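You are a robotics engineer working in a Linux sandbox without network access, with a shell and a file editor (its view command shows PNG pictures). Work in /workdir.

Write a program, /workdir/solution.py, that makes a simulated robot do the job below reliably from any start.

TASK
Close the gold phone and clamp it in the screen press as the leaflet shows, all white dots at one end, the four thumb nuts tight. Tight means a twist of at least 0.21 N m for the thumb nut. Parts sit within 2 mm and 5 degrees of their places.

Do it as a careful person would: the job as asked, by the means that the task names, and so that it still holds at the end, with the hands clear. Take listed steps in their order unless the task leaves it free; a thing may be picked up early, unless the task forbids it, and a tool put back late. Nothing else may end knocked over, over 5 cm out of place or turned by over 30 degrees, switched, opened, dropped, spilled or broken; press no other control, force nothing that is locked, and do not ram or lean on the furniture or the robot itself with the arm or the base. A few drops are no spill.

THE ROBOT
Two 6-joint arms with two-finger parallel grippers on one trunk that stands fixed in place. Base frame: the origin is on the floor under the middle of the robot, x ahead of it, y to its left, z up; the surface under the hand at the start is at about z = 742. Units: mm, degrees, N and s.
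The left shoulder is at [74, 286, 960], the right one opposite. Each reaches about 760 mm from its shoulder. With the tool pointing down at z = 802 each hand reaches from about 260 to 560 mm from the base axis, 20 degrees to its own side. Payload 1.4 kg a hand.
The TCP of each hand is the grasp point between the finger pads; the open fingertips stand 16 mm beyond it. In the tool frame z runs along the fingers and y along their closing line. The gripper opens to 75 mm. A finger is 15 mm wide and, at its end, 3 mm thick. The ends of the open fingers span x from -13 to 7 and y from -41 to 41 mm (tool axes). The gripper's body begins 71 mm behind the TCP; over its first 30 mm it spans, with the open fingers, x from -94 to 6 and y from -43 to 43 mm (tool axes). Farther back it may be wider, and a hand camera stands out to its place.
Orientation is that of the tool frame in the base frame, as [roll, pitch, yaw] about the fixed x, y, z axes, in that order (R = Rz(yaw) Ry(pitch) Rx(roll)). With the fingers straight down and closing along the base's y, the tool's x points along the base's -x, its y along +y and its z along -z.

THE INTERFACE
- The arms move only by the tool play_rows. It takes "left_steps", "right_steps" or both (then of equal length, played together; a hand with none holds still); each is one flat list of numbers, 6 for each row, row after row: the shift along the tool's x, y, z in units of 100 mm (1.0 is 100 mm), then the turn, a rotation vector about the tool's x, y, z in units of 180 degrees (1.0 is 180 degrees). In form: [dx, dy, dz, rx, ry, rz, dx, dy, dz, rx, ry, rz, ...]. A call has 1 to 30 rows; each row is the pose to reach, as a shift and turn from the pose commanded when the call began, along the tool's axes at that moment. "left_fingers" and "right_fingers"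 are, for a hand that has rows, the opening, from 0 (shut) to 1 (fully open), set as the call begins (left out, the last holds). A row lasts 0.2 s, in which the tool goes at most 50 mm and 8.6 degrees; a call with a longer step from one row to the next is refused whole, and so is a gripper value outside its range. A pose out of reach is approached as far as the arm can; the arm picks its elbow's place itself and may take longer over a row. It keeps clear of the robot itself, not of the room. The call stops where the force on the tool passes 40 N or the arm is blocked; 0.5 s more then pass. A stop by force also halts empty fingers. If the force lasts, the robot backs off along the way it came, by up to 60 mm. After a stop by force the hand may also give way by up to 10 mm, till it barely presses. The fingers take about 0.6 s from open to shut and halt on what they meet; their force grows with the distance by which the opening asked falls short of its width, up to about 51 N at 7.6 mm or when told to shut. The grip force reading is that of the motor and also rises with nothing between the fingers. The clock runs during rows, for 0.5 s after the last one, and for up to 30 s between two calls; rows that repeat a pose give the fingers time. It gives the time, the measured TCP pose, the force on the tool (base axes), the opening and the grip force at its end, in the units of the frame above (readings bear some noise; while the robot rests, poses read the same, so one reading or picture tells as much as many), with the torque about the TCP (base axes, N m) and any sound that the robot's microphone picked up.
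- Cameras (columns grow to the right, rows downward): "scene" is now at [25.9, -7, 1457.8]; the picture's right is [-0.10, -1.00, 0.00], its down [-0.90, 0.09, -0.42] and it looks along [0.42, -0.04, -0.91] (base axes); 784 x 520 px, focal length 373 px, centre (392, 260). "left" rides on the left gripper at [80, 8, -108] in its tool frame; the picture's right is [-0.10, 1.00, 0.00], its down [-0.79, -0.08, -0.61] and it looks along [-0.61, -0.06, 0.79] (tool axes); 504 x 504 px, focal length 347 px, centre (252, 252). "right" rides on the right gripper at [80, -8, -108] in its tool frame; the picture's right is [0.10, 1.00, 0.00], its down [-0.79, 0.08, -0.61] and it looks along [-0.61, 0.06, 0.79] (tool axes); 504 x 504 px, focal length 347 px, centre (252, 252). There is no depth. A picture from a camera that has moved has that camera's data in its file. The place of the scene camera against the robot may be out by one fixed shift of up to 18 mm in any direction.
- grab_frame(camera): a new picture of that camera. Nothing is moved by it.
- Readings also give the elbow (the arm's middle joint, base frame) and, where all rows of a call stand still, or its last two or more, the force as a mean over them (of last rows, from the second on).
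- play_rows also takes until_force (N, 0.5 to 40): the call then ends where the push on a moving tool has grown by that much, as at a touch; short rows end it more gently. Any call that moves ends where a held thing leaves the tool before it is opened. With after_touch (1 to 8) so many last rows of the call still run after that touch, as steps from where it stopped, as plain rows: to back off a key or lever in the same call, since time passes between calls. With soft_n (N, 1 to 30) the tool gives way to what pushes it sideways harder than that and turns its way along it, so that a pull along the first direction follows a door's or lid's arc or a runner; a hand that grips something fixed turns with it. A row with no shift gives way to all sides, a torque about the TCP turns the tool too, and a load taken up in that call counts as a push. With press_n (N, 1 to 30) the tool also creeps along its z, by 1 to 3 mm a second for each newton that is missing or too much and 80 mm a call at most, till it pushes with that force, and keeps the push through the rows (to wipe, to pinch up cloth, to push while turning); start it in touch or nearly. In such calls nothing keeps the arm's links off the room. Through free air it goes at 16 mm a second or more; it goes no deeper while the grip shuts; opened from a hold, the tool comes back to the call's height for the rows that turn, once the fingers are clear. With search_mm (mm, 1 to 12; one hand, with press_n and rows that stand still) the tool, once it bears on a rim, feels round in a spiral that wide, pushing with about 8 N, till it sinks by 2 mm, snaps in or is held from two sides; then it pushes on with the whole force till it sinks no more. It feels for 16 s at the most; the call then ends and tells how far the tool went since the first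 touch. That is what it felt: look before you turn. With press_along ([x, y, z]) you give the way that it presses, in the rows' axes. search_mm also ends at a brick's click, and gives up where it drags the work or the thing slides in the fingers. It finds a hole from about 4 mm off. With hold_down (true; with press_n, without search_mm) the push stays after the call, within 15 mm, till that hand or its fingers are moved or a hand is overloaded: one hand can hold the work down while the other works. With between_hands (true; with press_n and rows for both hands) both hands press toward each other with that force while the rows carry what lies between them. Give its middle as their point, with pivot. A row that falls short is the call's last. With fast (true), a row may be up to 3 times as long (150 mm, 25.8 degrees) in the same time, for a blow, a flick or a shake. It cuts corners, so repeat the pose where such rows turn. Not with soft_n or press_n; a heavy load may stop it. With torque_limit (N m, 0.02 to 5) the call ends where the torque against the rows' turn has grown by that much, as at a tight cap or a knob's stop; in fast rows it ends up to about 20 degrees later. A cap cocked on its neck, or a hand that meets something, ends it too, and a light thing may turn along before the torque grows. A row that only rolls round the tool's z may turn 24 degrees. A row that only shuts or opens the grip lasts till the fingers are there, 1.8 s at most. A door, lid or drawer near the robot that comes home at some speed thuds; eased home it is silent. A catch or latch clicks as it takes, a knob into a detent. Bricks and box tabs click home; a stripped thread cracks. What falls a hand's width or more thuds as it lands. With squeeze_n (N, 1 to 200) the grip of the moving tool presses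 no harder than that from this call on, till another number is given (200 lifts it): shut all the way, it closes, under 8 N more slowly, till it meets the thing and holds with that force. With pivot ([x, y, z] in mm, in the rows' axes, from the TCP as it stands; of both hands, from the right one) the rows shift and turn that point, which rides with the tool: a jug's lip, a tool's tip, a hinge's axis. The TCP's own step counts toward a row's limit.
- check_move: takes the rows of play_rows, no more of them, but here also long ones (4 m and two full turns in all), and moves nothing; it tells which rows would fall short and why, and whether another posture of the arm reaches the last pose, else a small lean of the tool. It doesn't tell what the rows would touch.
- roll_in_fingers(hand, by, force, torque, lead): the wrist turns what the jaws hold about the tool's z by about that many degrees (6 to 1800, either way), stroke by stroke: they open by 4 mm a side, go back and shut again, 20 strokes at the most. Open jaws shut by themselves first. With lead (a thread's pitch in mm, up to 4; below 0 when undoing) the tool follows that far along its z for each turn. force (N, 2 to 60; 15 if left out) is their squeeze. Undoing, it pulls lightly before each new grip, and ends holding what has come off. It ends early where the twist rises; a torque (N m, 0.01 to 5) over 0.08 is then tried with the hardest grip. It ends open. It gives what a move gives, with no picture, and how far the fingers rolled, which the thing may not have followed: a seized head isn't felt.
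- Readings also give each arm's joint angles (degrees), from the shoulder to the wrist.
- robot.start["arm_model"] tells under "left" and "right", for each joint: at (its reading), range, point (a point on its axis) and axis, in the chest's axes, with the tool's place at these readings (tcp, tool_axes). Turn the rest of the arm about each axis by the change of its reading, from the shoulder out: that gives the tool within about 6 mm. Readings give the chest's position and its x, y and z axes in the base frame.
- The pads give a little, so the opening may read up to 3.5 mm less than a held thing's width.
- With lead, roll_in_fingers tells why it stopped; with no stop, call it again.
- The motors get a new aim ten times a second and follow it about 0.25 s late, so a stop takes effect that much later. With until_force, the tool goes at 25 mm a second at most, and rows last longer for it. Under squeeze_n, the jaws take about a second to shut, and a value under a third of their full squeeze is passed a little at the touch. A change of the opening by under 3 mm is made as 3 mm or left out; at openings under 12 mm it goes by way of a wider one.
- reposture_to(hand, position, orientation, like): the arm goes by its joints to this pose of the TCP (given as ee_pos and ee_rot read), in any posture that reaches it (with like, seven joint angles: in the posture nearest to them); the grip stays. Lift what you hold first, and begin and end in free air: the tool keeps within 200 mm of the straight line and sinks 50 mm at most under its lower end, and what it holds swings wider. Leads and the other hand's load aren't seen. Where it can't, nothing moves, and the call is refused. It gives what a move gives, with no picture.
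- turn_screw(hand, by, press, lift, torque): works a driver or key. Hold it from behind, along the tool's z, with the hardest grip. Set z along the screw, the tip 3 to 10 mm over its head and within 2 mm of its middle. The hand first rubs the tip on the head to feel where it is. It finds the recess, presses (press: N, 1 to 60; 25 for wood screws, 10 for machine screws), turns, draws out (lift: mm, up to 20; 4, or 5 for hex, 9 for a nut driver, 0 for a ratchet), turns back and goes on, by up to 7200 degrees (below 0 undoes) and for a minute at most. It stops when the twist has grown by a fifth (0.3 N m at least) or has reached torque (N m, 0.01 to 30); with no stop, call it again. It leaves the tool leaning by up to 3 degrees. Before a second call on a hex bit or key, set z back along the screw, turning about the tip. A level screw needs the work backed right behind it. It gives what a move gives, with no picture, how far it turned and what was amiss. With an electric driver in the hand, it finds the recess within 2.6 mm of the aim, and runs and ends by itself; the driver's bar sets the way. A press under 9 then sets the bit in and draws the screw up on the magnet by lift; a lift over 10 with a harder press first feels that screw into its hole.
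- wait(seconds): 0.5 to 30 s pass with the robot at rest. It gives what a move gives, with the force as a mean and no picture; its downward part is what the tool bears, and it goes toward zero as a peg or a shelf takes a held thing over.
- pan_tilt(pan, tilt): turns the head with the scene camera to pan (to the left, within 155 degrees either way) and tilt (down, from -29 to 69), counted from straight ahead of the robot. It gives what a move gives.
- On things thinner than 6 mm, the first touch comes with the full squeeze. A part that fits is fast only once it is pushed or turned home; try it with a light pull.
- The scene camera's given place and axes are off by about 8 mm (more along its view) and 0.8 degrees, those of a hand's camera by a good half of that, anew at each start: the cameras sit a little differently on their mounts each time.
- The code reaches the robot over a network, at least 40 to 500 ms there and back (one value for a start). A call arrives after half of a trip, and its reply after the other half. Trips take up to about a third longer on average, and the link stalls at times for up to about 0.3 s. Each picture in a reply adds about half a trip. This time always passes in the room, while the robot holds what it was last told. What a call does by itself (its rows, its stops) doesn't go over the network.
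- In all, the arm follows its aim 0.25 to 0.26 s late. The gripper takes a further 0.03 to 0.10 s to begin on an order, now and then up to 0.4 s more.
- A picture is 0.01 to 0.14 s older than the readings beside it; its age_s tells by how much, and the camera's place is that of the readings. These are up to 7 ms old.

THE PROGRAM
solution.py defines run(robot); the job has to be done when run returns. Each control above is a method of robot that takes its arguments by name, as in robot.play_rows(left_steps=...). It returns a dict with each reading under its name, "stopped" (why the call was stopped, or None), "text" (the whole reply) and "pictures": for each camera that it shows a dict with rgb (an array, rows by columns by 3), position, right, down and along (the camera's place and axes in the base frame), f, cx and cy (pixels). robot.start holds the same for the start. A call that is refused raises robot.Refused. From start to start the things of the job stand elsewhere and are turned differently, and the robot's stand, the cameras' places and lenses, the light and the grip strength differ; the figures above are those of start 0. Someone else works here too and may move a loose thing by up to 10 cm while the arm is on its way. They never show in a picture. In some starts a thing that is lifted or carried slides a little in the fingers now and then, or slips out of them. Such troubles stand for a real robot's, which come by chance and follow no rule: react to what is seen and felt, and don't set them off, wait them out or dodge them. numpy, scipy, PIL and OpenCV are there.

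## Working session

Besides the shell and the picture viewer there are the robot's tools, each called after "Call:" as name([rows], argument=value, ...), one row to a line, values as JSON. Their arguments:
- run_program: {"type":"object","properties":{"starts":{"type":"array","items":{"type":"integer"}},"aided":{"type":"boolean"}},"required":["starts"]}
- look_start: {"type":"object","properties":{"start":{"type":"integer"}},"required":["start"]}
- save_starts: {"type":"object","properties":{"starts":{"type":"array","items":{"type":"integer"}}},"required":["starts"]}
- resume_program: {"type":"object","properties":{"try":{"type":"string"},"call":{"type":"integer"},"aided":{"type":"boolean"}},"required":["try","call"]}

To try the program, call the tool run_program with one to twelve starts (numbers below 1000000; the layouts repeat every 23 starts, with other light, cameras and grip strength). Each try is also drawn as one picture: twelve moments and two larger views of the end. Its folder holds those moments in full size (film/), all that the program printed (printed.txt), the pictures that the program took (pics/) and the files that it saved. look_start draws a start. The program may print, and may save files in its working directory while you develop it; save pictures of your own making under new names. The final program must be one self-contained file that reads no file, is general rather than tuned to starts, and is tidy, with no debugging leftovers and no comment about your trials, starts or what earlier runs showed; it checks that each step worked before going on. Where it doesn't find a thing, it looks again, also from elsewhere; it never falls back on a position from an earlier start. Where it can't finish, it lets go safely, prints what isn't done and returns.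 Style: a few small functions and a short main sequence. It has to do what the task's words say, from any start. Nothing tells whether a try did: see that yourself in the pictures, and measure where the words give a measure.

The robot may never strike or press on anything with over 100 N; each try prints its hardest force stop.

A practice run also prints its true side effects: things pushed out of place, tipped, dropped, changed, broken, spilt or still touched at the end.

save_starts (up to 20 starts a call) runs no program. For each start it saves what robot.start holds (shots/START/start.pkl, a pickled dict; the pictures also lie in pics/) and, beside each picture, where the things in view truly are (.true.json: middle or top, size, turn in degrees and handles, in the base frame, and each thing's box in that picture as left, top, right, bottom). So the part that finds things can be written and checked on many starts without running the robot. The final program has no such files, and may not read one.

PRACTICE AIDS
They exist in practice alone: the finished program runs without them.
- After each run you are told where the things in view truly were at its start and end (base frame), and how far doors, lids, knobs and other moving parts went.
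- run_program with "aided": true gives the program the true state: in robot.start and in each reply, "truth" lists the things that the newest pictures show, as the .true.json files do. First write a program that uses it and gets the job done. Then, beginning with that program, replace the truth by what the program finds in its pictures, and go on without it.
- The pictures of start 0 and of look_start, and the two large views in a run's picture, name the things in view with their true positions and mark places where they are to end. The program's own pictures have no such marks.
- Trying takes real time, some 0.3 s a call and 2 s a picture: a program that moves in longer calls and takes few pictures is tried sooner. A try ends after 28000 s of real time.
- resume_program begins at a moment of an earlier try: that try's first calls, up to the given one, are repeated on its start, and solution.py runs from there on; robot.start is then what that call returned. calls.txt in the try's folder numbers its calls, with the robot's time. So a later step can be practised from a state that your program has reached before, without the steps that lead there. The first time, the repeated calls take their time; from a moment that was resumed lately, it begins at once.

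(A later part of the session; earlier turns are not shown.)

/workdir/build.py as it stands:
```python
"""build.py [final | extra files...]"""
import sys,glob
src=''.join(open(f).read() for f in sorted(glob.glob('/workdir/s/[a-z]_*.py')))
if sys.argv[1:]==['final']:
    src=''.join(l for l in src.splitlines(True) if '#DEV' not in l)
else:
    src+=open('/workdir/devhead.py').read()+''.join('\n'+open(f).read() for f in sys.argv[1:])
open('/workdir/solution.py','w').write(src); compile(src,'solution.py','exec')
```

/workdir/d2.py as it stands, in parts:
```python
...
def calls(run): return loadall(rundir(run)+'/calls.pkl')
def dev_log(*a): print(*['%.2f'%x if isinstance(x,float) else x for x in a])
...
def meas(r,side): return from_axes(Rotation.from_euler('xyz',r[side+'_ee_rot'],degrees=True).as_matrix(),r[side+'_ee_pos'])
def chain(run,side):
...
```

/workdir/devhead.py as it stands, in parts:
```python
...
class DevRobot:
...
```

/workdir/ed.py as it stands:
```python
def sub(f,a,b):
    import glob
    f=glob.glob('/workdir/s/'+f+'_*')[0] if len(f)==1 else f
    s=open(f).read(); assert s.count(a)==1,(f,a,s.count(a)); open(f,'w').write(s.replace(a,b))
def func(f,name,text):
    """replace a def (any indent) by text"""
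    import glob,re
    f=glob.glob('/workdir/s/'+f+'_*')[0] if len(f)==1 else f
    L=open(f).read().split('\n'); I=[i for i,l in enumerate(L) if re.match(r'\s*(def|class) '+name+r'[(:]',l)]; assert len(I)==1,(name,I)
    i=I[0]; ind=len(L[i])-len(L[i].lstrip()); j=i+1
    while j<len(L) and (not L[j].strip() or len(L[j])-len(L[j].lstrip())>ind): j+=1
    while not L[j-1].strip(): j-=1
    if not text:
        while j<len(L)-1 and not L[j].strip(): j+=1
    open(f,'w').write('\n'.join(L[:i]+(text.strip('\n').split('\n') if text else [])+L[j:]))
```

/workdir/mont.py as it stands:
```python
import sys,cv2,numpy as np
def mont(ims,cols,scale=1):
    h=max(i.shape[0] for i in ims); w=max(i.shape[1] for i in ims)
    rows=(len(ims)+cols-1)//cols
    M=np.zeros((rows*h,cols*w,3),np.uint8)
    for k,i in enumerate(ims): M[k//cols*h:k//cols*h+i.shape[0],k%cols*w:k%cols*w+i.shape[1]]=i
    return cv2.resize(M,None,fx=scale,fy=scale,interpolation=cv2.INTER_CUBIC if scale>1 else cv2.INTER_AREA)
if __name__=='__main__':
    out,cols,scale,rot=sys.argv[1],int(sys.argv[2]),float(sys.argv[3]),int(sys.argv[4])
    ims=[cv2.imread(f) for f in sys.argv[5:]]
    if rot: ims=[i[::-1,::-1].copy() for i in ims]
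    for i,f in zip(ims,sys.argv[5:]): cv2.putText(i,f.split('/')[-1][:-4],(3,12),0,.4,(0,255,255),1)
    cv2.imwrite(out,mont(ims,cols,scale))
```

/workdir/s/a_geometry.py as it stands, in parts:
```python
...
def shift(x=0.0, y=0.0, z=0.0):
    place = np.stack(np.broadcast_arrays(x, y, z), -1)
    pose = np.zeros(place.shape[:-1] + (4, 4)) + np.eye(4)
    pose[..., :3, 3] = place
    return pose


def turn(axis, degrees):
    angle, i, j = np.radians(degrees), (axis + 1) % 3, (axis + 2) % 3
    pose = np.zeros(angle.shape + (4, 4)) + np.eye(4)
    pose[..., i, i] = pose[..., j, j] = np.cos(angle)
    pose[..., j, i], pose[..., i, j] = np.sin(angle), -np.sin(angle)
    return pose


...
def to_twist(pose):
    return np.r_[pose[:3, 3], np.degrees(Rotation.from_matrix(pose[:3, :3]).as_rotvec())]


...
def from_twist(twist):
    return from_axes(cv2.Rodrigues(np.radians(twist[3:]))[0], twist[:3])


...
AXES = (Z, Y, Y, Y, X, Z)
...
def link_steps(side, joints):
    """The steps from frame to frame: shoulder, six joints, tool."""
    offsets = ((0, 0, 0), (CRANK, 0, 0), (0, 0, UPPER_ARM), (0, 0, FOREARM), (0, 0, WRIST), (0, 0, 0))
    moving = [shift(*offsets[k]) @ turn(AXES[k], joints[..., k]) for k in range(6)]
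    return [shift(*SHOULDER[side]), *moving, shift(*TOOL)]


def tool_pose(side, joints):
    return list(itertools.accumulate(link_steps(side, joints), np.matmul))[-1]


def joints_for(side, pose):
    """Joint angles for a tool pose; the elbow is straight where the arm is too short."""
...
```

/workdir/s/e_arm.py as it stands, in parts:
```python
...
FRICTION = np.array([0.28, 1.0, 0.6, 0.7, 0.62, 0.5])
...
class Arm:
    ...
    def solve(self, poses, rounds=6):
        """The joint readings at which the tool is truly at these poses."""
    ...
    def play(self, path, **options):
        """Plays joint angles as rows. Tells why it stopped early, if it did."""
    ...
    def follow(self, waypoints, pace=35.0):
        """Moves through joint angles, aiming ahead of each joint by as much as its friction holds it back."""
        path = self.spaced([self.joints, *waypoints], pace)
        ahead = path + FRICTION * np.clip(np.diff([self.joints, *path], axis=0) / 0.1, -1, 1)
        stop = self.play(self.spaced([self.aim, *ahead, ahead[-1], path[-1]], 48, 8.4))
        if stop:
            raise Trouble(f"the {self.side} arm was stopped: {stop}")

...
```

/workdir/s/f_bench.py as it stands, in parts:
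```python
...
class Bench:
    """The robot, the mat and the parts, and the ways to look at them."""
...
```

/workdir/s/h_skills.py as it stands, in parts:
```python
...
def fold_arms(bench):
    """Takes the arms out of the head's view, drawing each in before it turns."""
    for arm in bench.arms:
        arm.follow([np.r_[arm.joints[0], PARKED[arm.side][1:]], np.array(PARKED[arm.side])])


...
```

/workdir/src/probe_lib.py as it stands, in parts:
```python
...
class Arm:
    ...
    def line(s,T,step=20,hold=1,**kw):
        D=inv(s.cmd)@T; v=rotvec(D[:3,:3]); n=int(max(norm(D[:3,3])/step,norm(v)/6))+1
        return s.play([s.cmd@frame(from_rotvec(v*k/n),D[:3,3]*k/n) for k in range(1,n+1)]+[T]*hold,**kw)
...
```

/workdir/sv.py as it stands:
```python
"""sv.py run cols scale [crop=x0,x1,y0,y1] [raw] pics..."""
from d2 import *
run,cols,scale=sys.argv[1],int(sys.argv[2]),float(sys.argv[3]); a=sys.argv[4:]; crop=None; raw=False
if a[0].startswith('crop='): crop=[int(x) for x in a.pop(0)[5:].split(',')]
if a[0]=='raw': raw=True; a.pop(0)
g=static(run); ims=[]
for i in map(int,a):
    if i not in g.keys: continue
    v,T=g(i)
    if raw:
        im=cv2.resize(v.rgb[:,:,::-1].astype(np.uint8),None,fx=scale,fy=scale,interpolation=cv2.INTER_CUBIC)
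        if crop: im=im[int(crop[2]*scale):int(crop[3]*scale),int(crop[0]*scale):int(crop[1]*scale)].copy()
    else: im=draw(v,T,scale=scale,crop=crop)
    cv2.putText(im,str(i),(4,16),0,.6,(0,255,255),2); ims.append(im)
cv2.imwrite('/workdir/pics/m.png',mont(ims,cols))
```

```bash
cd /workdir; cat >> d2.py <<'E'
def torques(side,q,r):
    L=list(itertools.accumulate(link_steps(side,q),np.matmul)); p=L[-1][:3,3]
    F,M=np.array(r[side+'_wrist_force']),np.array(r[side+'_torque'])
    return np.array([L[k+1][:3,AXES[k]]@(M+np.cross(p-L[k+1][:3,3],F)/1000) for k in range(6)])
E
python3 - <<'E'
from d2 import *
E=[];T=[]
for c in chain('011','left'):
    if c['Q'][-1][2]>20: E.append(c['q']-c['Q'][-1]); T.append(np.degrees(torques('left',c['q'],c['r'])/[80,80,80,10,10,10]))
E,T=np.array(E),np.array(T)
for j in range(6): print(j,np.polyfit(E[:,j],T[:,j],1),np.corrcoef(E[:,j],T[:,j])[0,1].round(2),E[:,j].std().round(2),T[:,j].std().round(2),(E-T)[:,j].std().round(2))
print(np.c_[E[8:24,:4],T[8:24,:4]]); print(np.corrcoef(E.T))
print(calls('011')[34][2]['text'])
E
```

```text
0 [ 0.28 -0.  ] 0.16 0.11 0.18 0.19
1 [-0.11  0.09] -0.08 0.28 0.37 0.48
2 [-0.06  0.04] -0.05 0.51 0.66 0.85
3 [ 2.   -0.29] 0.14 0.29 4.24 4.21
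4 [-0.    0.03] -0.0 0.14 0.54 0.55
5 [-0.08  0.02] -0.02 0.15 0.45 0.48
[[ 0.21 -0.03  0.03  0.09  0.01  0.41  0.55  1.75]
 [ 0.12  0.24  0.17 -0.07  0.04  0.14  0.35  1.51]
 [-0.13  0.06 -0.12  0.2  -0.13 -0.13 -0.23 -0.81]
 [-0.14  0.08 -0.15  0.24 -0.25 -0.11 -0.31 -1.33]
 [ 0.15  0.3   0.02 -0.05  0.02  0.11  0.27  1.17]
 [-0.05  0.08 -0.92  0.63 -0.03  0.03 -0.02 -0.42]
 [ 0.05  0.51 -1.08  0.49  0.18 -0.23 -0.33 -2.05]
 [ 0.    0.46  0.68 -0.43 -0.31  0.35  0.28  0.83]
 [ 0.02  0.46 -1.18  0.57  0.23 -0.17 -0.43 -3.22]
 [-0.13  0.43 -0.57  0.38  0.36  0.19 -0.18 -2.59]
 [-0.04  0.09  0.07  0.13 -0.11  0.17  0.11  0.12]
 [ 0.02  0.57 -1.    0.6   0.22  0.12  0.2   1.16]
 [-0.01  0.52 -0.12  0.28 -0.13 -0.34 -0.55 -3.44]
 [ 0.05  0.01 -1.21  0.56 -0.22  0.43  0.95  6.78]
 [ 0.14  0.44 -0.98  0.33 -0.15  0.58  0.62  2.9 ]
 [-0.28  0.32  0.29  0.16 -0.02  0.12  0.42  3.33]]
[[ 1.    0.09 -0.21  0.17  0.39  0.5 ]
 [ 0.09  1.   -0.44  0.28  0.08  0.13]
 [-0.21 -0.44  1.   -0.83 -0.03 -0.2 ]
 [ 0.17  0.28 -0.83  1.   -0.    0.28]
 [ 0.39  0.08 -0.03 -0.    1.    0.13]
 [ 0.5   0.13 -0.2   0.28  0.13  1.  ]]
time_s: 98.8
left_ee_pos: [527.9, 241.4, 833.1]
left_ee_rot: [-179.2, 6.4, 147.7]
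left_wrist_force: [-0.8, -0.9, -0.9]
left_torque: [-0.02, 0.0, 0.03]
left_gripper_width: 75.0
left_finger_force: 0.1
left_joint angles: [8.1, 55.8, 0.0, 55.2, 63.6, 86.6, -24.1]
left_elbow: [296.1, 266.1, 1108.8]
right_ee_pos: [148.1, -249.0, 991.7]
right_ee_rot: [-180.0, 7.7, -150.0]
right_wrist_force: [-0.7, -0.3, -0.8]
right_torque: [-0.03, 0.01, 0.03]
right_gripper_width: 75.0
right_finger_force: 0.1
right_joint angles: [30.1, -35.2, 0.0, 125.2, 82.2, 90.0, 0.1]
right_elbow: [-54.0, -366.0, 1176.0]
left joints allow a turn about the tool's z of: [90.0, -140.0]
chest position: [0.0, 0.0, 960.1]
chest axes: [[1.0, 0.0, 0.0], [0.0, 1.0, 0.0], [0.0, 0.0, 1.0]]
head pan, tilt: [9.9, 55.0]
```

```bash
cd /workdir; python3 - <<'E'
from d2 import *
for c in chain('011','left'):
    if len(c['Q'])>=15 and c['n']<135:
        A,B=tool_pose('left',c['Q'][-1]),tool_pose('left',c['q']); R=turn(Z,-c['q'][0])
        d=(R@B)[:3,3]-(R@A)[:3,3]; w=to_twist(R@B@inv(R@A))[3:]
        print(c['n'],len(c['Q'])-1,c['Q'][-1][2].round(),d,w,'F',R[:3,:3]@c['r']['left_wrist_force'],'dq',(c['q']-c['Q'][-1])[1:4], np.round(c['r']['left_joint angles'][3]-13.76-c['q'][2],2))
E
```

```text
17 14 96.0 [-1.65 -1.23 -1.13] [-0.    0.3  -0.12] F [ 0.83  0.41 -0.2 ] dq [ 0.03  0.29 -0.02] -0.07
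19 14 113.0 [-0.22  0.01 -0.57] [0.11 0.14 0.01] F [ 0.39 -0.13 -0.1 ] dq [ 0.12 -0.04  0.05] 0.11
21 14 113.0 [-1.87  0.66 -0.77] [0.07 0.42 0.06] F [ 0.57 -0.35  0.2 ] dq [0.01 0.07 0.36] -0.0
23 18 88.0 [-0.56  0.47  0.16] [-0.15  0.07  0.12] F [ 1.17  0.78 -0.2 ] dq [-0.07  0.07  0.04] -0.15
25 14 88.0 [-1.4   0.58 -1.64] [-0.11  0.43 -0.15] F [-1.4   0.18 -0.3 ] dq [ 0.24  0.17 -0.07] -0.05
29 14 111.0 [-0.63  0.5  -1.82] [-0.07  0.37 -0.28] F [-0.94 -0.08 -0.2 ] dq [ 0.3   0.02 -0.05] -0.0
32 14 40.0 [1.89 0.05 0.51] [-0.11 -0.08  0.03] F [1.44 0.51 0.3 ] dq [ 0.51 -1.08  0.49] 0.18
34 14 41.0 [-2.35 -0.24 -6.52] [-0.1   0.7  -0.08] F [-0.66 -1.   -0.9 ] dq [ 0.46  0.68 -0.43] -0.12
36 14 39.0 [2.01 0.12 1.35] [-0.   -0.14  0.11] F [2.43 0.67 0.  ] dq [ 0.46 -1.18  0.57] 0.1
38 14 41.0 [ 0.22 -0.9  -0.93] [ 0.04  0.23 -0.31] F [ 2.06  1.11 -1.  ] dq [ 0.43 -0.57  0.38] -0.01
40 14 40.0 [-1.07  0.07 -0.93] [0.15 0.29 0.02] F [-0.14 -0.42 -0.5 ] dq [0.09 0.07 0.13] -0.02
42 14 40.0 [ 0.95  0.18 -0.26] [0.01 0.17 0.  ] F [-0.99  0.56 -0.2 ] dq [ 0.57 -1.    0.6 ] 0.06
44 14 41.0 [-1.67 -0.39 -3.54] [-0.1   0.67 -0.06] F [ 2.56 -0.23  0.4 ] dq [ 0.52 -0.12  0.28] -0.04
46 14 40.0 [3.21 0.11 5.1 ] [-0.1  -0.64  0.02] F [-5.14 -0.83 -0.2 ] dq [ 0.01 -1.21  0.56] -0.14
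73 14 52.0 [ 0.42  0.01 -0.98] [0.04 0.21 0.14] F [3.7  0.18 1.2 ] dq [ 0.38 -0.5   0.29] 0.12
76 14 49.0 [ 0.77  0.06 -0.69] [-0.18  0.16  0.04] F [ 1.4   0.08 -1.1 ] dq [ 0.44 -0.62  0.34] 0.08
79 14 61.0 [-1.95 -0.08 -3.52] [-0.13  0.64 -0.06] F [-0.67 -0.54 -0.5 ] dq [0.36 0.1  0.17] 0.07
81 14 63.0 [-1.66  1.34 -3.2 ] [ 0.16  0.63 -0.1 ] F [-3.35  0.47 -0.2 ] dq [ 0.43 -0.06  0.33] -0.08
82 14 63.0 [ 0.27 -0.73 -3.4 ] [-0.05  0.27 -0.02] F [ 5.81  0.03 -0.4 ] dq [ 0.53 -0.14 -0.13] -0.01
85 14 45.0 [-0.31 -0.2   1.55] [ 0.04  0.1  -0.12] F [-4.77  0.26 -0.8 ] dq [-0.04 -0.28  0.42] -0.11
88 14 26.0 [-3.74 -0.66 -6.68] [0.   0.91 0.13] F [9.92 0.29 0.7 ] dq [-0.01  1.55 -0.65] -0.1
91 14 49.0 [-1.72 -0.47 -5.11] [-0.12  0.7  -0.05] F [-3.15  0.25 -1.8 ] dq [0.55 0.1  0.06] -0.02
94 14 31.0 [-0.24  0.85 -1.42] [-0.01  0.31 -0.  ] F [ 1.9  -0.68  0.4 ] dq [ 0.44 -0.46  0.33] 0.1
97 14 67.0 [ 0.97 -0.86 -2.91] [0.13 0.38 0.06] F [ 1.85 -0.94  0.1 ] dq [ 0.74 -0.65  0.27] 0.02
100 14 56.0 [-0.15 -1.01 -0.03] [-0.02  0.14  0.  ] F [ 0.29 -0.56  0.4 ] dq [ 0.11 -0.18  0.2 ] -0.03
103 14 40.0 [ 2.81 -0.08  4.32] [-0.15 -0.67  0.04] F [-5.61 -0.01 -1.  ] dq [-0.11 -0.87  0.31] -0.05
106 14 44.0 [-0.38 -1.56 -4.1 ] [ 0.03  0.57 -0.09] F [1.82 0.57 0.3 ] dq [ 0.79 -0.48  0.25] 0.08
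109 14 69.0 [-2.09 -0.04 -1.31] [0.12 0.49 0.17] F [-1.53  0.08  0.  ] dq [0.03 0.13 0.34] 0.06
112 14 62.0 [-0.68 -0.38 -4.41] [-0.01  0.57 -0.07] F [ 1.   -0.05  0.  ] dq [ 0.61 -0.11  0.08] -0.16
115 14 18.0 [ 2.42 -1.31  3.37] [-0.01 -0.49 -0.04] F [ 1.04 -0.13  0.6 ] dq [ 0.66 -2.08  0.91] -0.11
118 14 73.0 [-1.35 -0.73 -1.88] [ 0.01  0.24 -0.1 ] F [ 0.44 -0.36  0.4 ] dq [ 0.04  0.37 -0.17] -0.08
121 14 61.0 [-0.54 -1.08 -1.6 ] [-0.04  0.24  0.15] F [ 0.32 -0.17 -1.2 ] dq [ 0.15  0.08 -0.07] -0.15
124 14 0.0 [  8.82  -1.03 -19.23] [-0.04 -1.03 -0.  ] F [ 0.34 -0.26 -1.7 ] dq [ 0.41  3.57 -5.02] -3.93
127 14 61.0 [ 0.71 -0.02 -1.51] [0.03 0.38 0.06] F [-1.61  0.23 -0.6 ] dq [ 0.6  -0.73  0.5 ] 0.03
130 14 49.0 [-1.95  0.02 -2.  ] [-0.01  0.45 -0.14] F [-2.34 -0.61 -1.2 ] dq [0.06 0.35 0.05] 0.01
133 14 52.0 [ 0.12 -0.69 -1.49] [ 0.05  0.4  -0.32] F [-4.95 -1.31 -1.2 ] dq [ 0.58 -0.68  0.52] 0.07
```

```bash
cd /workdir; sed -n '/^def run/,$p' runs/008_start3/solution.py; head -c 3500 runs/008_start3/printed.txt; sed -n '/^def run/,$p' runs/007_start0/solution.py; head -c 2500 runs/007_start0/printed.txt
```

```text
def run(robot):
    L,R=Arm(robot,'left'),Arm(robot,'right')
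    R.goq([35,-35,125,85,0,0])
    q0=ik('left',tool([420,100,840],-30)); L.goq(q0)
    d=np.array([.3,.9,.55,.6,.6,.5]); bias=np.array([0,.25,-.1,.3,0,0])
    for mask in ([0,0,0,1,1,1],[1,0,1,0,0,0]):
      for s in (1,-1):
        for A in [1.2,1.5,1.5,1.8,1.8,2.2,2.6,3.2]:
            q=L.q.copy(); p=L.T[:3,3].copy()
            L.play([fk('left',q-bias+s*A*d*mask),fk('left',q-bias)]); print(s*A,L.q-q,L.T[:3,3]-p)
    for s in (1,-1,1,-1):
        q=L.q.copy(); L.play([fk('left',q-bias+s*np.array([0,a,0,0,0,0])) for a in (.9,1.2,1.5,1.8)]); print('J2',L.q-q)
    save()
1.2 [ 0.04  0.12 -0.64  0.32 -0.1   0.24] [ 1.9 -0.2  1.7]
1.5 [-0.04 -0.07 -0.15  0.02  0.2   0.26] [ 0.4 -1.   1. ]
1.5 [ 0.08 -0.05  0.09 -0.25  0.01  0.18] [ 0.9  0.3 -0.2]
1.8 [ 0.21 -0.05  0.01 -0.04  0.41  0.31] [0.5 0.4 0.3]
1.8 [ 0.01  0.08 -0.09  0.22  0.3   0.31] [-0.8 -0.2 -0.1]
2.2 [-0.11 -0.07  0.16 -0.17  0.3   0.19] [-0.7 -1.4 -0.2]
2.6 [-0.1   0.12 -0.19 -0.02  0.31  0.2 ] [ 0.  -1.7 -0.2]
3.2 [-0.09 -0.12  0.29 -0.25  0.5   0.11] [-1.2 -1.7 -0.4]
-1.2 [-0.01  0.02 -0.01 -0.12  0.   -0.31] [ 0.3 -0.5 -0.2]
-1.5 [ 0.05 -0.03  0.29 -0.48 -0.2  -0.35] [ 0.8  0.3 -1.2]
-1.5 [-0.05  0.01  0.13 -0.55 -0.39 -0.25] [ 1.7 -0.3 -0.9]
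-1.8 [ 0.05  0.03 -0.11 -0.33 -0.2  -0.26] [ 2.  -0.3  0. ]
-1.8 [-0.05  0.04  0.16 -0.21 -0.2  -0.15] [ 0.   0.1 -1. ]
-2.2 [ 0.02 -0.1   0.23 -0.43 -0.2  -0.18] [ 1.   0.1 -0.4]
-2.6 [-0.04  0.04 -0.02 -0.33 -0.41 -0.44] [ 1.5 -0.2 -0.4]
-3.2 [-0.05 -0.01 -0.37  0.08 -0.41 -0.35] [ 1.7 -0.3  1.5]
1.2 [ 0.06 -0.03 -0.16 -0.12 -0.   -0.04] [ 1.4 -0.3  0.7]
1.5 [0.01 0.08 0.13 0.09 0.   0.11] [-1.   0.7 -1. ]
1.5 [-0.06  0.07  0.12  0.11 -0.   -0.06] [-1.3  0.2 -0.9]
1.8 [-0.04 -0.16  0.33 -0.17  0.1  -0.04] [-0.9 -0.2 -0.2]
1.8 [-0.06  0.05  0.15  0.2  -0.1  -0.06] [-1.6  0.7 -0.8]
2.2 [ 0.03 -0.11  0.21 -0.11 -0.   -0.07] [-0.3  0.4 -0.1]
2.6 [ 0.04  0.07  0.03  0.11 -0.   -0.06] [-0.5  0.6 -0.5]
3.2 [ 0.08 -0.05 -0.03 -0.12 -0.1  -0.02] [1.1 0.4 0.4]
-1.2 [ 0.14  0.15 -0.26  0.11  0.1   0.04] [0.9 0.4 0. ]
-1.5 [-0.04 -0.13 -0.33 -0.24 -0.   -0.04] [ 2.5 -1.7  2. ]
-1.5 [-0.13  0.01 -0.7   0.09 -0.   -0.03] [ 2.4 -2.4  2.6]
-1.8 [-0.09  0.02 -0.24 -0.08 -0.01 -0.09] [ 1.  -1.4  0.7]
-1.8 [-0.1  -0.08 -0.06  0.04 -0.   -0.  ] [-0.1 -0.8  0.8]
-2.2 [-0.17  0.12 -0.21 -0.11 -0.01 -0.07] [ 0.5 -1.8 -0.1]
-2.6 [-0.16 -0.11  0.27 -0.36 -0.   -0.06] [-0.3 -1.2 -0.4]
-3.2 [ 0.01  0.   -0.41 -0.1   0.1   0.01] [ 2.1 -1.4  1.5]
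J2 [-0.02  0.74  0.19 -0.33  0.   -0.02]
J2 [ 0.03 -0.92  0.35 -0.53 -0.    0.03]
J2 [-0.07  0.95  0.   -0.36 -0.1   0.03]
J2 [-0.07 -0.55  0.12 -0.06 -0.01 -0.07]
def run(robot):
    L,R=Arm(robot,'left'),Arm(robot,'right')
    R.goq([30,-35,125,85,0,0])
    q0=ik('left',tool([400,20,830],-30)); L.goq(q0)
    def show(t): print(t,'err',L.q-ik('left',L.cmd),'dq',L.q-q0,'p',L.T[:3,3],'F',L.F)
    show('arrive')
    L.play([L.cmd]*5); show('hold')
    sg=np.array([1,1,-1,1,1,1.])*[.4,1,.7,.7,.7,.7]
    for s in [.3,.6,.9,1.2,1.3,1.4,1.5,1.6,1.9,1,.4,.1,-.2,-.3,-.4,-.5,-.8]:
        L.play([fk('left',q0+s*sg)]); show(s)
    for k in range(2):
        L.goq(q0+(3 if k else -3)*sg)
        L.play([fk('left',q0+a*sg*(-1)**j) for j,a in enumerate([2,1.8,1.6,1.45,1.3,1.15,1,.85,.7,.5,0]) for _ in range(2)]); show('dither')
    L.line(tool([370,20,790],-30),fingers=0)
    for z in (770,765,762,759,756,753,750,747,744,750,756,762,768,774):
        L.line(tool([370,20,z],-30),step=3,hold=2); show(z)
        if z in(770,750,744): L.pic(tag='touch')
    L.line(tool([370,20,850],-30)); L.goq(PARK['left']); robot.pan_tilt(pan=8,tilt=55); L.pic('scene')
    save()
arrive err [-0.06 -0.67  0.19  0.94 -0.33 -0.46] dq [-0.06 -0.67  0.19  0.94 -0.33 -0.46] p [397.5  22.2 834.9] F [-4.3  2.2 -0.7]
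hold err [-0.09 -0.6   0.03  0.83 -0.36 -0.39] dq [-0.09 -0.6   0.03  0.83 -0.36 -0.39] p [398.3  21.5 834.9] F [-4.   2.6 -0.4]
0.3 err [-0.23 -0.95  0.27  0.44 -0.61 -0.52] dq [-0.11 -0.65  0.06  0.65 -0.4  -0.31] p [398.8  21.  835. ] F [ 0.5 -1.1  0.4]
0.6 err [-0.23 -0.92  0.52  0.2  -0.36 -0.41] dq [ 0.01 -0.32  0.1   0.62  0.06  0.01] p [398.1  21.4 832.5] F [-2.4  1.5 -0.1]
0.9 err [-0.34 -1.13  0.58  0.05 -0.57 -0.61] dq [ 0.02 -0.23 -0.05  0.68  0.06  0.02] p [398.4  21.3 832.4] F [-2.9  1.   0.8]
1.2 err [-0.29 -0.64  0.07  0.23 -0.51 -0.55] dq [ 0.19  0.56 -0.77  1.07  0.33  0.29] p [398.9  21.8 829.5] F [-5.5  3.9 -0.7]
1.3 err [-0.22 -0.84  0.34 -0.05 -0.5  -0.61] dq [ 0.3   0.46 -0.57  0.86  0.41  0.3 ] p [399.4  22.2 829.4] F [-2.2  0.9  0.1]
1.4 err [-0.25 -0.81  0.19  0.07 -0.55 -0.67] dq [ 0.31  0.59 -0.79  1.05  0.43  0.31] p [399.4  22.2 829.4] F [-1.3  2.   0.2]
1.5 err [-0.28 -0.47  0.04 -0.01 -0.7  -0.43] dq [ 0.32  1.03 -1.01  1.04  0.35  0.62] p [399.8  22.6 826.9] F [ 0.1 -0.4 -0.5]
1.6 err [-0.29 -0.47 -0.03  0.05 -0.66 -0.47] dq [ 0.35  1.13 -1.15  1.17  0.46  0.65] p [399.7  22.6 826.8] F [-2.5  1.9 -0.1]
1.9 err [-0.25 -0.76  0.21 -0.24 -0.58 -0.32] dq [ 0.51  1.14 -1.12  1.09  0.75  1.01] p [400.2  23.  826.6] F [-2.   2.3  0.9]
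1 err [ 0.01  0.07 -0.4   0.46 -0.04  0.21] dq [ 0.41  1.07 -1.1   1.16  0.66  0.91] p [399.7  22.7 827.1] F [-1.6  1.2 -0.3]
0.4 err [ 0.08  0.66 -0.77  0.55  0.24  0.36] dq [ 0.24  1.06 -1.05  0.83  0.52  0.64] p [399.9  21.1 826.7] F [ 3.1 -2.2 -0.5]
0.1 err [ 0.16  0.79 -0.23  0.27  0.47  0.33] dq [ 0.2   0.89 -0.3   0.34  0.54  0.4 ] p [398.6  21.5 824.9] F [ 3.7 -3.5  0.6]
-0.2 err [ 0.27  1.1  -0.46  0.6   0.69  0.53] dq [ 0.19  0.9  -0.32  0.46  0.55  0.39] p [398.2  21.6 825. ] F [ 1.7 -1.8 -0.6]
-0.3 err [ 0.31  1.2  -0.53  0.67  0.76  0.6 ] dq [ 0.19  0.9  -0.32  0.46  0.55  0.39] p [398.2  21.6 825. ] F [ 2.1 -1.9 -0.8]
-0.4 err [ 0.22  1.13 -0.46  0.61  0.51  0.34] dq [ 0.06  0.73 -0.18  0.33  0.23  0.06] p [398.2  21.2 825.6] F [ 4.4 -2.4 -1.5]
-0.5 err [ 0.26  1.23 -0.53  0.68  0.58  0.41] dq [ 0.06  0.73 -0.18  0.33  0.23  0.06] p [398.2  21.2 825.6] F [ 3.9 -1.1 -0.4]
-0.8 err [ 0.3   1.02 -0.1   0.15  0.7   0.64] dq [-0.02  0.22  0.46 -0.41  0.14  0.08] p [398.8  20.3 826.4] F [ 0.7 -0.3 -0.9]
dither err [ 0.04  0.39 -0.09  0.19  0.07  0.04] dq [ 0.04  0
```

```bash
cd /workdir; cat > x2.py <<'E'
def run(robot):
    robot = DevRobot(robot)
    bench = Bench(robot)
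    fold_arms(bench)
    arm = bench.arms[0]
    q0 = np.array([-15., 45, 45, 80, 0, 10])
    arm.follow([q0]); dev_log('A')
    for k in range(3): arm.play([q0])
    for j in (0, 1, 2, 3, 4):
        dev_log('stairs', j)
        for a in [*np.arange(1, 13), *np.arange(8, -13, -1), 0]:
            arm.play([q0 + a * .25 * FRICTION * np.eye(6)[j]])
    dev_log('dither')
    for k in range(4):
        sway = np.r_[np.geomspace(2.6, 0.7, 13) * (-1.0) ** np.arange(13), 0]
        arm.play(q0 + np.outer(sway, FRICTION * (1, 1, -1, 1, 1, 1))); arm.play([q0]); arm.play([q0])
E
python3 build.py x2.py
```

```text
(no output)
```

Call:
run_program(starts=[3], aided=true)

```text
start 3: the program ran to its end; ended at 184 s after 188 calls; force stops 0; side effects: none; picture: runs/012_start3/film.png
truly, at the start (base frame, mm): screen press base middle [559.0, 240.0, 770.0], turned -44.0 degrees; pressing pad middle [269.0, 190.0, 744.0], turned -49.0 degrees; open gold phone middle [643.0, 99.0, 745.0], turned 43.0 degrees; small logic board middle [539.0, 36.0, 744.0], turned 117.0 degrees; narrow silver battery middle [568.0, -88.0, 744.0], turned -140.0 degrees; small phone screen middle [712.0, 46.0, 751.0], turned 43.0 degrees; pressing pad middle [402.0, 106.0, 744.0], turned 36.0 degrees; press plate middle [367.0, 298.0, 756.0], turned 47.0 degrees; thumb nut middle [451.0, 36.0, 749.0], turned -142.0 degrees; thumb nut middle [500.0, -64.0, 749.0], turned -179.0 degrees; thumb nut middle [623.0, -31.0, 749.0], turned -152.0 degrees; thumb nut middle [447.0, 216.0, 749.0], turned -28.0 degrees; shield can middle [194.0, 322.0, 744.0], turned -45.0 degrees; tablet main board middle [223.0, 400.0, 751.0], turned -45.0 degrees; tablet battery middle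 [325.0, 445.0, 745.0], turned -45.0 degrees; tablet battery middle [269.0, 502.0, 745.0], turned -45.0 degrees
truly, at the end (base frame, mm): screen press base middle [559.0, 240.0, 770.0], turned -44.0 degrees; pressing pad middle [269.0, 190.0, 744.0], turned -49.0 degrees; open gold phone middle [643.0, 99.0, 745.0], turned 43.0 degrees; small logic board middle [539.0, 36.0, 744.0], turned 117.0 degrees; narrow silver battery middle [568.0, -88.0, 744.0], turned -140.0 degrees; small phone screen middle [712.0, 46.0, 751.0], turned 43.0 degrees; pressing pad middle [402.0, 106.0, 744.0], turned 36.0 degrees; press plate middle [367.0, 298.0, 756.0], turned 47.0 degrees; thumb nut middle [451.0, 36.0, 749.0], turned -142.0 degrees; thumb nut middle [500.0, -64.0, 749.0], turned -179.0 degrees; thumb nut middle [623.0, -31.0, 749.0], turned -152.0 degrees; thumb nut middle [447.0, 216.0, 749.0], turned -28.0 degrees; press leaflet middle [707.0, 384.0, 873.0], turned -41.0 degrees; tablet battery middle [325.0, 445.0, 745.0], turned -45.0 degrees; shield can middle [194.0, 322.0, 744.0], turned -45.0 degrees; tablet main board middle [223.0, 400.0, 751.0], turned -45.0 degrees
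```

```bash
cd /workdir; cat >> d2.py <<'E'
def fineq(r,side='left'):
    j=np.array(r[side+'_joint angles']); s=-1 if side=='left' else 1
    q=np.array([s*j[0],j[1],j[3]-13.76,j[4]+13.76,s*(j[5]-90),s*j[6]]); T=tool_pose(side,q)
    J=np.array([to_twist(inv(T)@tool_pose(side,q+.01*e))/.01 for e in np.eye(6)]).T
    return q+np.linalg.solve(J.T@J+np.eye(6),J.T@to_twist(inv(T)@meas(r,side)))
def plot(series,out='/workdir/pics/m.png',w=1500,h=170):
    ims=[]
    for name,Y in series:
        Y=np.array(Y,float); im=np.full((h,w,3),255,np.uint8); lo,hi=Y.min(),Y.max(); sc=(h-14)/(hi-lo+1e-9)
        cv2.line(im,(0,int(h-7+lo*sc)),(w,int(h-7+lo*sc)),(200,200,200)); cv2.line(im,(0,h-1),(w,h-1),(0,0,0))
        for y,c in zip(Y,[(255,0,0),(0,0,255),(0,160,0),(0,0,0)]):
            p=np.c_[np.linspace(5,w-5,len(y)),h-7-(y-lo)*sc].astype(int); cv2.polylines(im,[p],False,c,1,cv2.LINE_AA)
            for x in p: cv2.circle(im,tuple(map(int,x)),2,c,-1)
        cv2.putText(im,'%s %.2f..%.2f'%(name,lo,hi),(w-220,14),0,.5,(0,0,0)); ims.append(im)
    cv2.imwrite(out,np.vstack(ims))
E
python3 - <<'E'
from d2 import *
C=chain('012','left')[2:]; q0=C[0]['Q'][-1]
A=np.array([c['Q'][-1]-q0 for c in C]); Q=np.array([fineq(c['r'])-q0 for c in C])
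plot([('J%d'%(j+1),[A[:,j],Q[:,j]]) for j in range(5)])
E
```

```text
(no output)
```

View /workdir/pics/m.png

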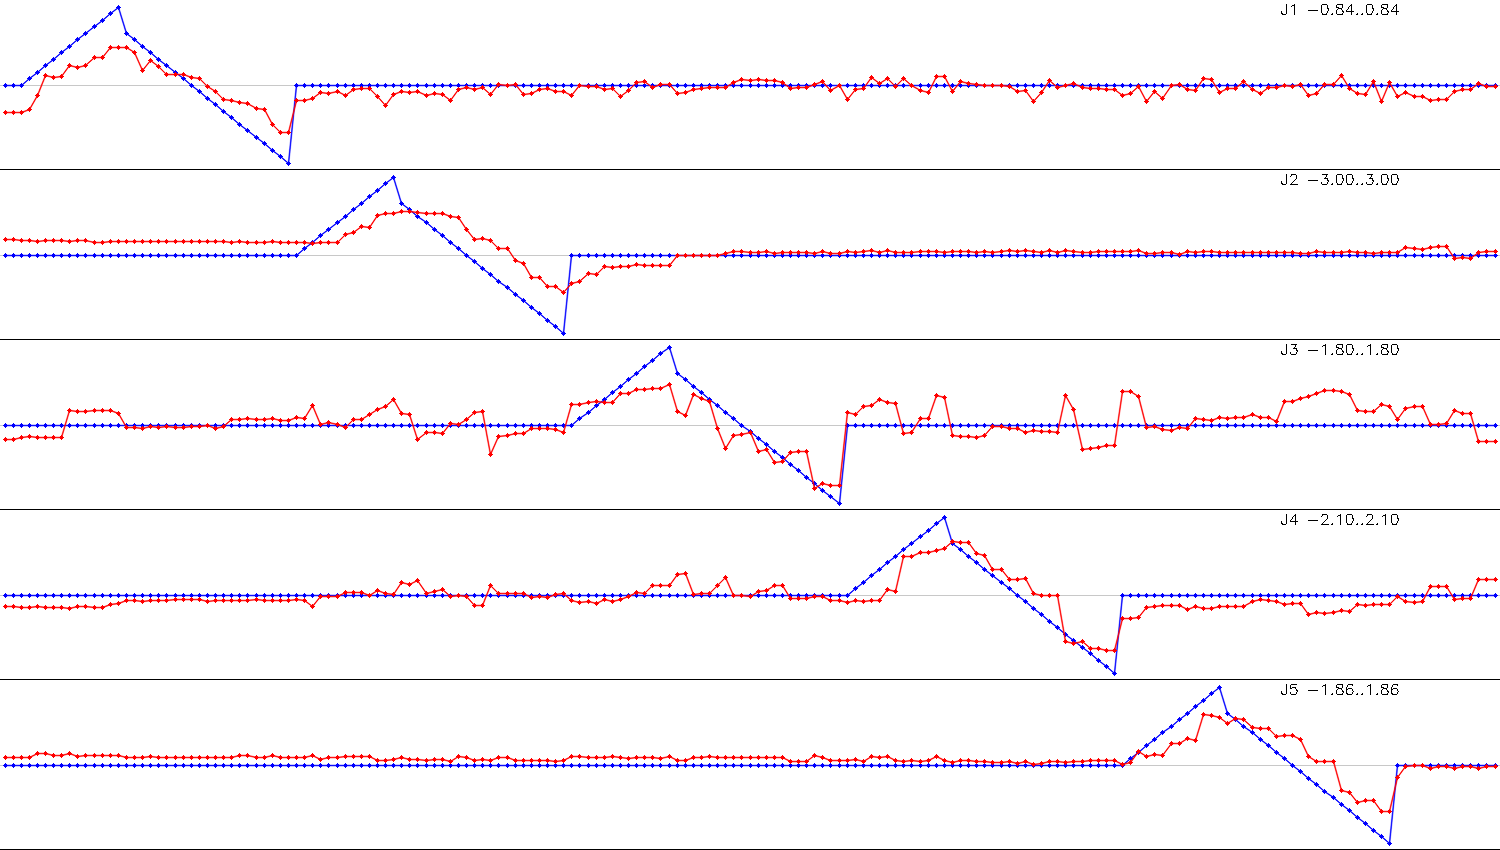

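```bash
cd /workdir; cat > x2.py <<'E'
def run(robot):
    robot = DevRobot(robot)
    bench = Bench(robot)
    fold_arms(bench)
    arm = bench.arms[0]
    q0 = np.array([-15., 45, 45, 80, 0, 10]); P = tool_pose('left', q0)
    arm.follow([q0]); R = turn(Z, 15.)[:3, :3]
    def go(name, f, rows=(1,), **kw):
        E = []
        for k in range(16):
            s = (-1) ** k
            arm.play([joints_for('left', f(s * (2 * a - 1.))) for a in rows], **kw); E.append(np.r_[R @ (arm.measured - P)[:3, 3], arm.joints - q0])
        E = np.array(E); dev_log(name, 'sd', np.r_[E[2::2] - E[2::2].mean(0), E[3::2] - E[3::2].mean(0)].std(0), '\n   r', E[:, 0].round(1), '\n   t', E[:, 1].round(1))
    go('.02', lambda s: shift(z=.02 * s) @ P)
    go('.3', lambda s: shift(z=.3 * s) @ P)
    go('1', lambda s: shift(z=1 * s) @ P)
    go('10', lambda s: shift(z=10 * s) @ P)
    go('10 hold', lambda s: shift(z=10 * s) @ P, (.5, 1, 1, 1, 1))
    go('1 ramp', lambda s: shift(z=1 * s) @ P, np.linspace(.1, 1, 10))
    go('10 ramp', lambda s: shift(z=10 * s) @ P, np.linspace(.1, 1, 10))
    go('J2', lambda s: tool_pose('left', q0 + (0, 1.6 * s, 0, 0, 0, 0)), (.5, 1))
    go('J4', lambda s: tool_pose('left', q0 + (0, 0, 0, 1.0 * s, 0, 0)))
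E
python3 build.py x2.py
```

```text
(no output)
```

Call:
run_program(starts=[3], aided=true)

```text
start 3: the program ran to its end; ended at 211 s after 147 calls; force stops 0; side effects: none; picture: runs/013_start3/film.png
truly, at the start (base frame, mm): screen press base middle [559.0, 240.0, 770.0], turned -44.0 degrees; pressing pad middle [269.0, 190.0, 744.0], turned -49.0 degrees; open gold phone middle [643.0, 99.0, 745.0], turned 43.0 degrees; small logic board middle [539.0, 36.0, 744.0], turned 117.0 degrees; narrow silver battery middle [568.0, -88.0, 744.0], turned -140.0 degrees; small phone screen middle [712.0, 46.0, 751.0], turned 43.0 degrees; pressing pad middle [402.0, 106.0, 744.0], turned 36.0 degrees; press plate middle [367.0, 298.0, 756.0], turned 47.0 degrees; thumb nut middle [451.0, 36.0, 749.0], turned -142.0 degrees; thumb nut middle [500.0, -64.0, 749.0], turned -179.0 degrees; thumb nut middle [623.0, -31.0, 749.0], turned -152.0 degrees; thumb nut middle [447.0, 216.0, 749.0], turned -28.0 degrees; shield can middle [194.0, 322.0, 744.0], turned -45.0 degrees; tablet main board middle [223.0, 400.0, 751.0], turned -45.0 degrees; tablet battery middle [325.0, 445.0, 745.0], turned -45.0 degrees; tablet battery middle [269.0, 502.0, 745.0], turned -45.0 degrees
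truly, at the end (base frame, mm): screen press base middle [559.0, 240.0, 770.0], turned -44.0 degrees; pressing pad middle [269.0, 190.0, 744.0], turned -49.0 degrees; open gold phone middle [643.0, 99.0, 745.0], turned 43.0 degrees; small logic board middle [539.0, 36.0, 744.0], turned 117.0 degrees; narrow silver battery middle [568.0, -88.0, 744.0], turned -140.0 degrees; small phone screen middle [712.0, 46.0, 751.0], turned 43.0 degrees; pressing pad middle [402.0, 106.0, 744.0], turned 36.0 degrees; press plate middle [367.0, 298.0, 756.0], turned 47.0 degrees; thumb nut middle [451.0, 36.0, 749.0], turned -142.0 degrees; thumb nut middle [500.0, -64.0, 749.0], turned -179.0 degrees; thumb nut middle [623.0, -31.0, 749.0], turned -152.0 degrees; thumb nut middle [447.0, 216.0, 749.0], turned -28.0 degrees; press leaflet middle [707.0, 384.0, 873.0], turned -41.0 degrees; tablet battery middle [325.0, 445.0, 745.0], turned -45.0 degrees; shield can middle [194.0, 322.0, 744.0], turned -45.0 degrees; tablet main board middle [223.0, 400.0, 751.0], turned -45.0 degrees
```

```bash
cd /workdir; cat runs/013*/log.txt
```

```text
[19 24s] .02 sd [0.11 0.03 0.07 0.   0.03 0.07 0.05 0.   0.  ] 
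   r [3.6 3.5 3.5 3.5 3.5 3.5 3.4 3.4 3.4 3.3 3.2 3.2 3.2 3.2 3.2 3.1] 
   t [-2.3 -2.2 -2.2 -2.2 -2.2 -2.2 -2.3 -2.3 -2.3 -2.2 -2.2 -2.2 -2.2 -2.2 -2.2 -2.2]
[35 38s] .3 sd [0.41 0.18 0.37 0.02 0.05 0.12 0.08 0.02 0.04] 
   r [3.2 3.1 2.4 2.4 2.3 2.3 2.3 2.2 2.2 2.2 2.2 2.2 1.4 1.4 1.3 1.4] 
   t [-2.3 -2.2 -1.7 -1.7 -1.7 -1.7 -1.7 -1.6 -1.6 -1.6 -1.6 -1.6 -1.8 -2.2 -2.  -1.3]
[51 52s] 1 sd [0.6  0.56 0.58 0.08 0.05 0.16 0.1  0.03 0.04] 
   r [ 1.6  1.3  0.8  0.4 -0.   0.4  0.   0.  -0.1 -0.  -0.1 -0.  -0.1 -0.7 -0.9 -1.8] 
   t [-2.5 -1.4 -2.8 -2.6 -1.3 -2.4 -1.4 -1.4 -1.3 -1.3 -1.3 -1.3 -1.5 -1.7 -1.4 -0.8]
[67 66s] 10 sd [1.52 0.49 2.95 0.06 0.05 0.71 0.39 0.03 0.05] 
   r [-1.2 -1.3  2.6  1.9  1.2 -0.2  0.1 -1.6 -2.4 -2.9 -0.1 -0.4  1.9  0.3  0.9 -2.3] 
   t [-1.5 -1.1 -1.3 -2.  -1.  -1.8 -1.  -1.4 -1.3 -0.6 -0.9 -0.8 -1.6 -0.5 -0.2 -0.8]
[83 93s] 10 hold sd [1.11 0.43 2.27 0.05 0.04 0.51 0.29 0.02 0.03] 
   r [ 1.4 -0.7 -0.1 -1.1  2.7 -1.3 -0.3 -1.1 -1.5 -2.5  0.7 -0.4  0.3  0.9  0.5  0.3] 
   t [-1.9 -1.5 -1.4 -1.5 -1.2 -1.4 -1.6 -1.8 -2.1 -2.1 -2.4 -1.8 -1.4 -1.1 -0.6 -1.5]
[99 136s] 1 ramp sd [0.67 0.28 0.72 0.04 0.04 0.19 0.07 0.02 0.03] 
   r [-0.1 -0.9 -0.5  0.9  1.  -1.5 -1.2 -1.1 -0.9 -0.7 -0.7 -0.4 -0.5 -0.4 -0.2 -0.2] 
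   t [-1.2 -1.1 -1.8 -1.3 -1.  -1.3 -1.  -1.2 -1.1 -1.4 -1.  -1.2 -0.9 -0.8 -0.8 -0.7]
[115 179s] 10 ramp sd [0.5  0.33 1.33 0.04 0.05 0.29 0.19 0.03 0.03] 
   r [-0.8 -1.3  0.2 -0.6  1.4 -0.9  0.4 -1.1  0.1 -1.6 -0.5 -2.1  0.3 -1.2  0.5 -1.3] 
   t [-1.8 -0.7 -0.4 -1.9 -1.  -0.6 -0.7 -1.2 -0.8 -0.8 -0.9 -1.  -1.2 -0.8 -1.2 -1. ]
[131 196s] J2 sd [0.59 0.81 1.34 0.11 0.21 0.31 0.25 0.03 0.03] 
   r [-2.6 -1.  -0.6  0.1 -1.5 -0.2  0.7  0.3 -0.8 -0.1 -0.5 -1.  -0.8 -0.1  0.5 -0.8] 
   t [-1.2 -0.7 -2.  -1.5 -0.1  0.  -0.2 -0.9 -1.6  0.2  0.   0.3 -1.8 -1.5  0.2 -0.2]
[147 211s] J4 sd [1.71 0.6  2.37 0.07 0.15 0.57 0.39 0.04 0.04] 
   r [-3.6  4.8 -0.7  3.3 -1.6  4.8 -1.4  2.6 -4.7  2.8 -3.2 -0.8 -3.1  4.2  0.8  4.2] 
   t [ 0.1 -0.3 -0.6  0.1 -0.7 -0.2 -0.8 -1.8 -0.9  0.4 -1.8 -1.3 -0.8 -0.8 -1.3 -0.3]
```

```bash
cd /workdir
cat > x2.py <<'E'
def run(robot):
    robot = DevRobot(robot)
    bench = Bench(robot)
    fold_arms(bench)
    arm = bench.arms[0]
    R = turn(Z, 15.)[:3, :3]
    for name, n1, end, n2, gain in (('a', 14, .01, 2, .7), ('b', 22, .005, 4, 1.), ('c', 8, .03, 1, .5)):
        rng = np.random.default_rng(0)
        for k in range(7):
            q0 = np.array([-15., 45, 45, 75, 0, 10]) + (k - 2) * np.array([0, -5, 9, -6, 0, 0]) + rng.normal(0, [2, 1, 1, 3, 10, 30]); P = tool_pose('left', q0)
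            arm.follow([joints_for('left', shift(z=20) @ P)])
            a = arm.aim
            arm.play(q0 + np.outer(np.r_[np.geomspace(1, end, n1)[1:], 0], a - q0))
            H = []
            for i in range(14):
                e = to_twist(inv(arm.measured) @ P); w = R @ (arm.measured - P)[:3, 3]
                H.append(np.r_[w, e[3:]])
                if norm(w[:2]) < .4 and abs(w[2]) < 1 and abs(e[5]) < .3: break
                e = np.sign(e) * np.maximum(0, abs(e) - (0, 0, .3, .3, .3, .1))
                a = arm.aim; b = joints_for('left', arm.command @ from_twist(gain * e))
                arm.play(b + np.outer(np.r_[.5 ** np.arange(1, n2), 0], a - b))
            H = np.array(H); dev_log(name, int(q0[2]), H[0], len(H) - 1, norm(H[:, :2], axis=1).round(1), 'z', abs(H[:, 2]).max())
E
python3 build.py x2.py
```

```text
(no output)
```

Call:
run_program(starts=[3], aided=true)

```text
start 3: the program ran to its end; ended at 368 s after 255 calls; force stops 0; side effects: none; picture: runs/014_start3/film.png
truly, at the start (base frame, mm): screen press base middle [559.0, 240.0, 770.0], turned -44.0 degrees; pressing pad middle [269.0, 190.0, 744.0], turned -49.0 degrees; open gold phone middle [643.0, 99.0, 745.0], turned 43.0 degrees; small logic board middle [539.0, 36.0, 744.0], turned 117.0 degrees; narrow silver battery middle [568.0, -88.0, 744.0], turned -140.0 degrees; small phone screen middle [712.0, 46.0, 751.0], turned 43.0 degrees; pressing pad middle [402.0, 106.0, 744.0], turned 36.0 degrees; press plate middle [367.0, 298.0, 756.0], turned 47.0 degrees; thumb nut middle [451.0, 36.0, 749.0], turned -142.0 degrees; thumb nut middle [500.0, -64.0, 749.0], turned -179.0 degrees; thumb nut middle [623.0, -31.0, 749.0], turned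 -152.0 degrees; thumb nut middle [447.0, 216.0, 749.0], turned -28.0 degrees; shield can middle [194.0, 322.0, 744.0], turned -45.0 degrees; tablet main board middle [223.0, 400.0, 751.0], turned -45.0 degrees; tablet battery middle [325.0, 445.0, 745.0], turned -45.0 degrees; tablet battery middle [269.0, 502.0, 745.0], turned -45.0 degrees
truly, at the end (base frame, mm): screen press base middle [559.0, 240.0, 770.0], turned -44.0 degrees; pressing pad middle [269.0, 190.0, 744.0], turned -49.0 degrees; open gold phone middle [643.0, 99.0, 745.0], turned 43.0 degrees; small logic board middle [539.0, 36.0, 744.0], turned 117.0 degrees; narrow silver battery middle [568.0, -88.0, 744.0], turned -140.0 degrees; small phone screen middle [712.0, 46.0, 751.0], turned 43.0 degrees; pressing pad middle [402.0, 106.0, 744.0], turned 36.0 degrees; press plate middle [367.0, 298.0, 756.0], turned 47.0 degrees; thumb nut middle [451.0, 36.0, 749.0], turned -142.0 degrees; thumb nut middle [500.0, -64.0, 749.0], turned -179.0 degrees; thumb nut middle [623.0, -31.0, 749.0], turned -152.0 degrees; thumb nut middle [447.0, 216.0, 749.0], turned -28.0 degrees; press leaflet middle [707.0, 384.0, 873.0], turned -41.0 degrees; tablet battery middle [325.0, 445.0, 745.0], turned -45.0 degrees; tablet main board middle [223.0, 400.0, 751.0], turned -45.0 degrees; shield can middle [194.0, 322.0, 744.0], turned -45.0 degrees
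```

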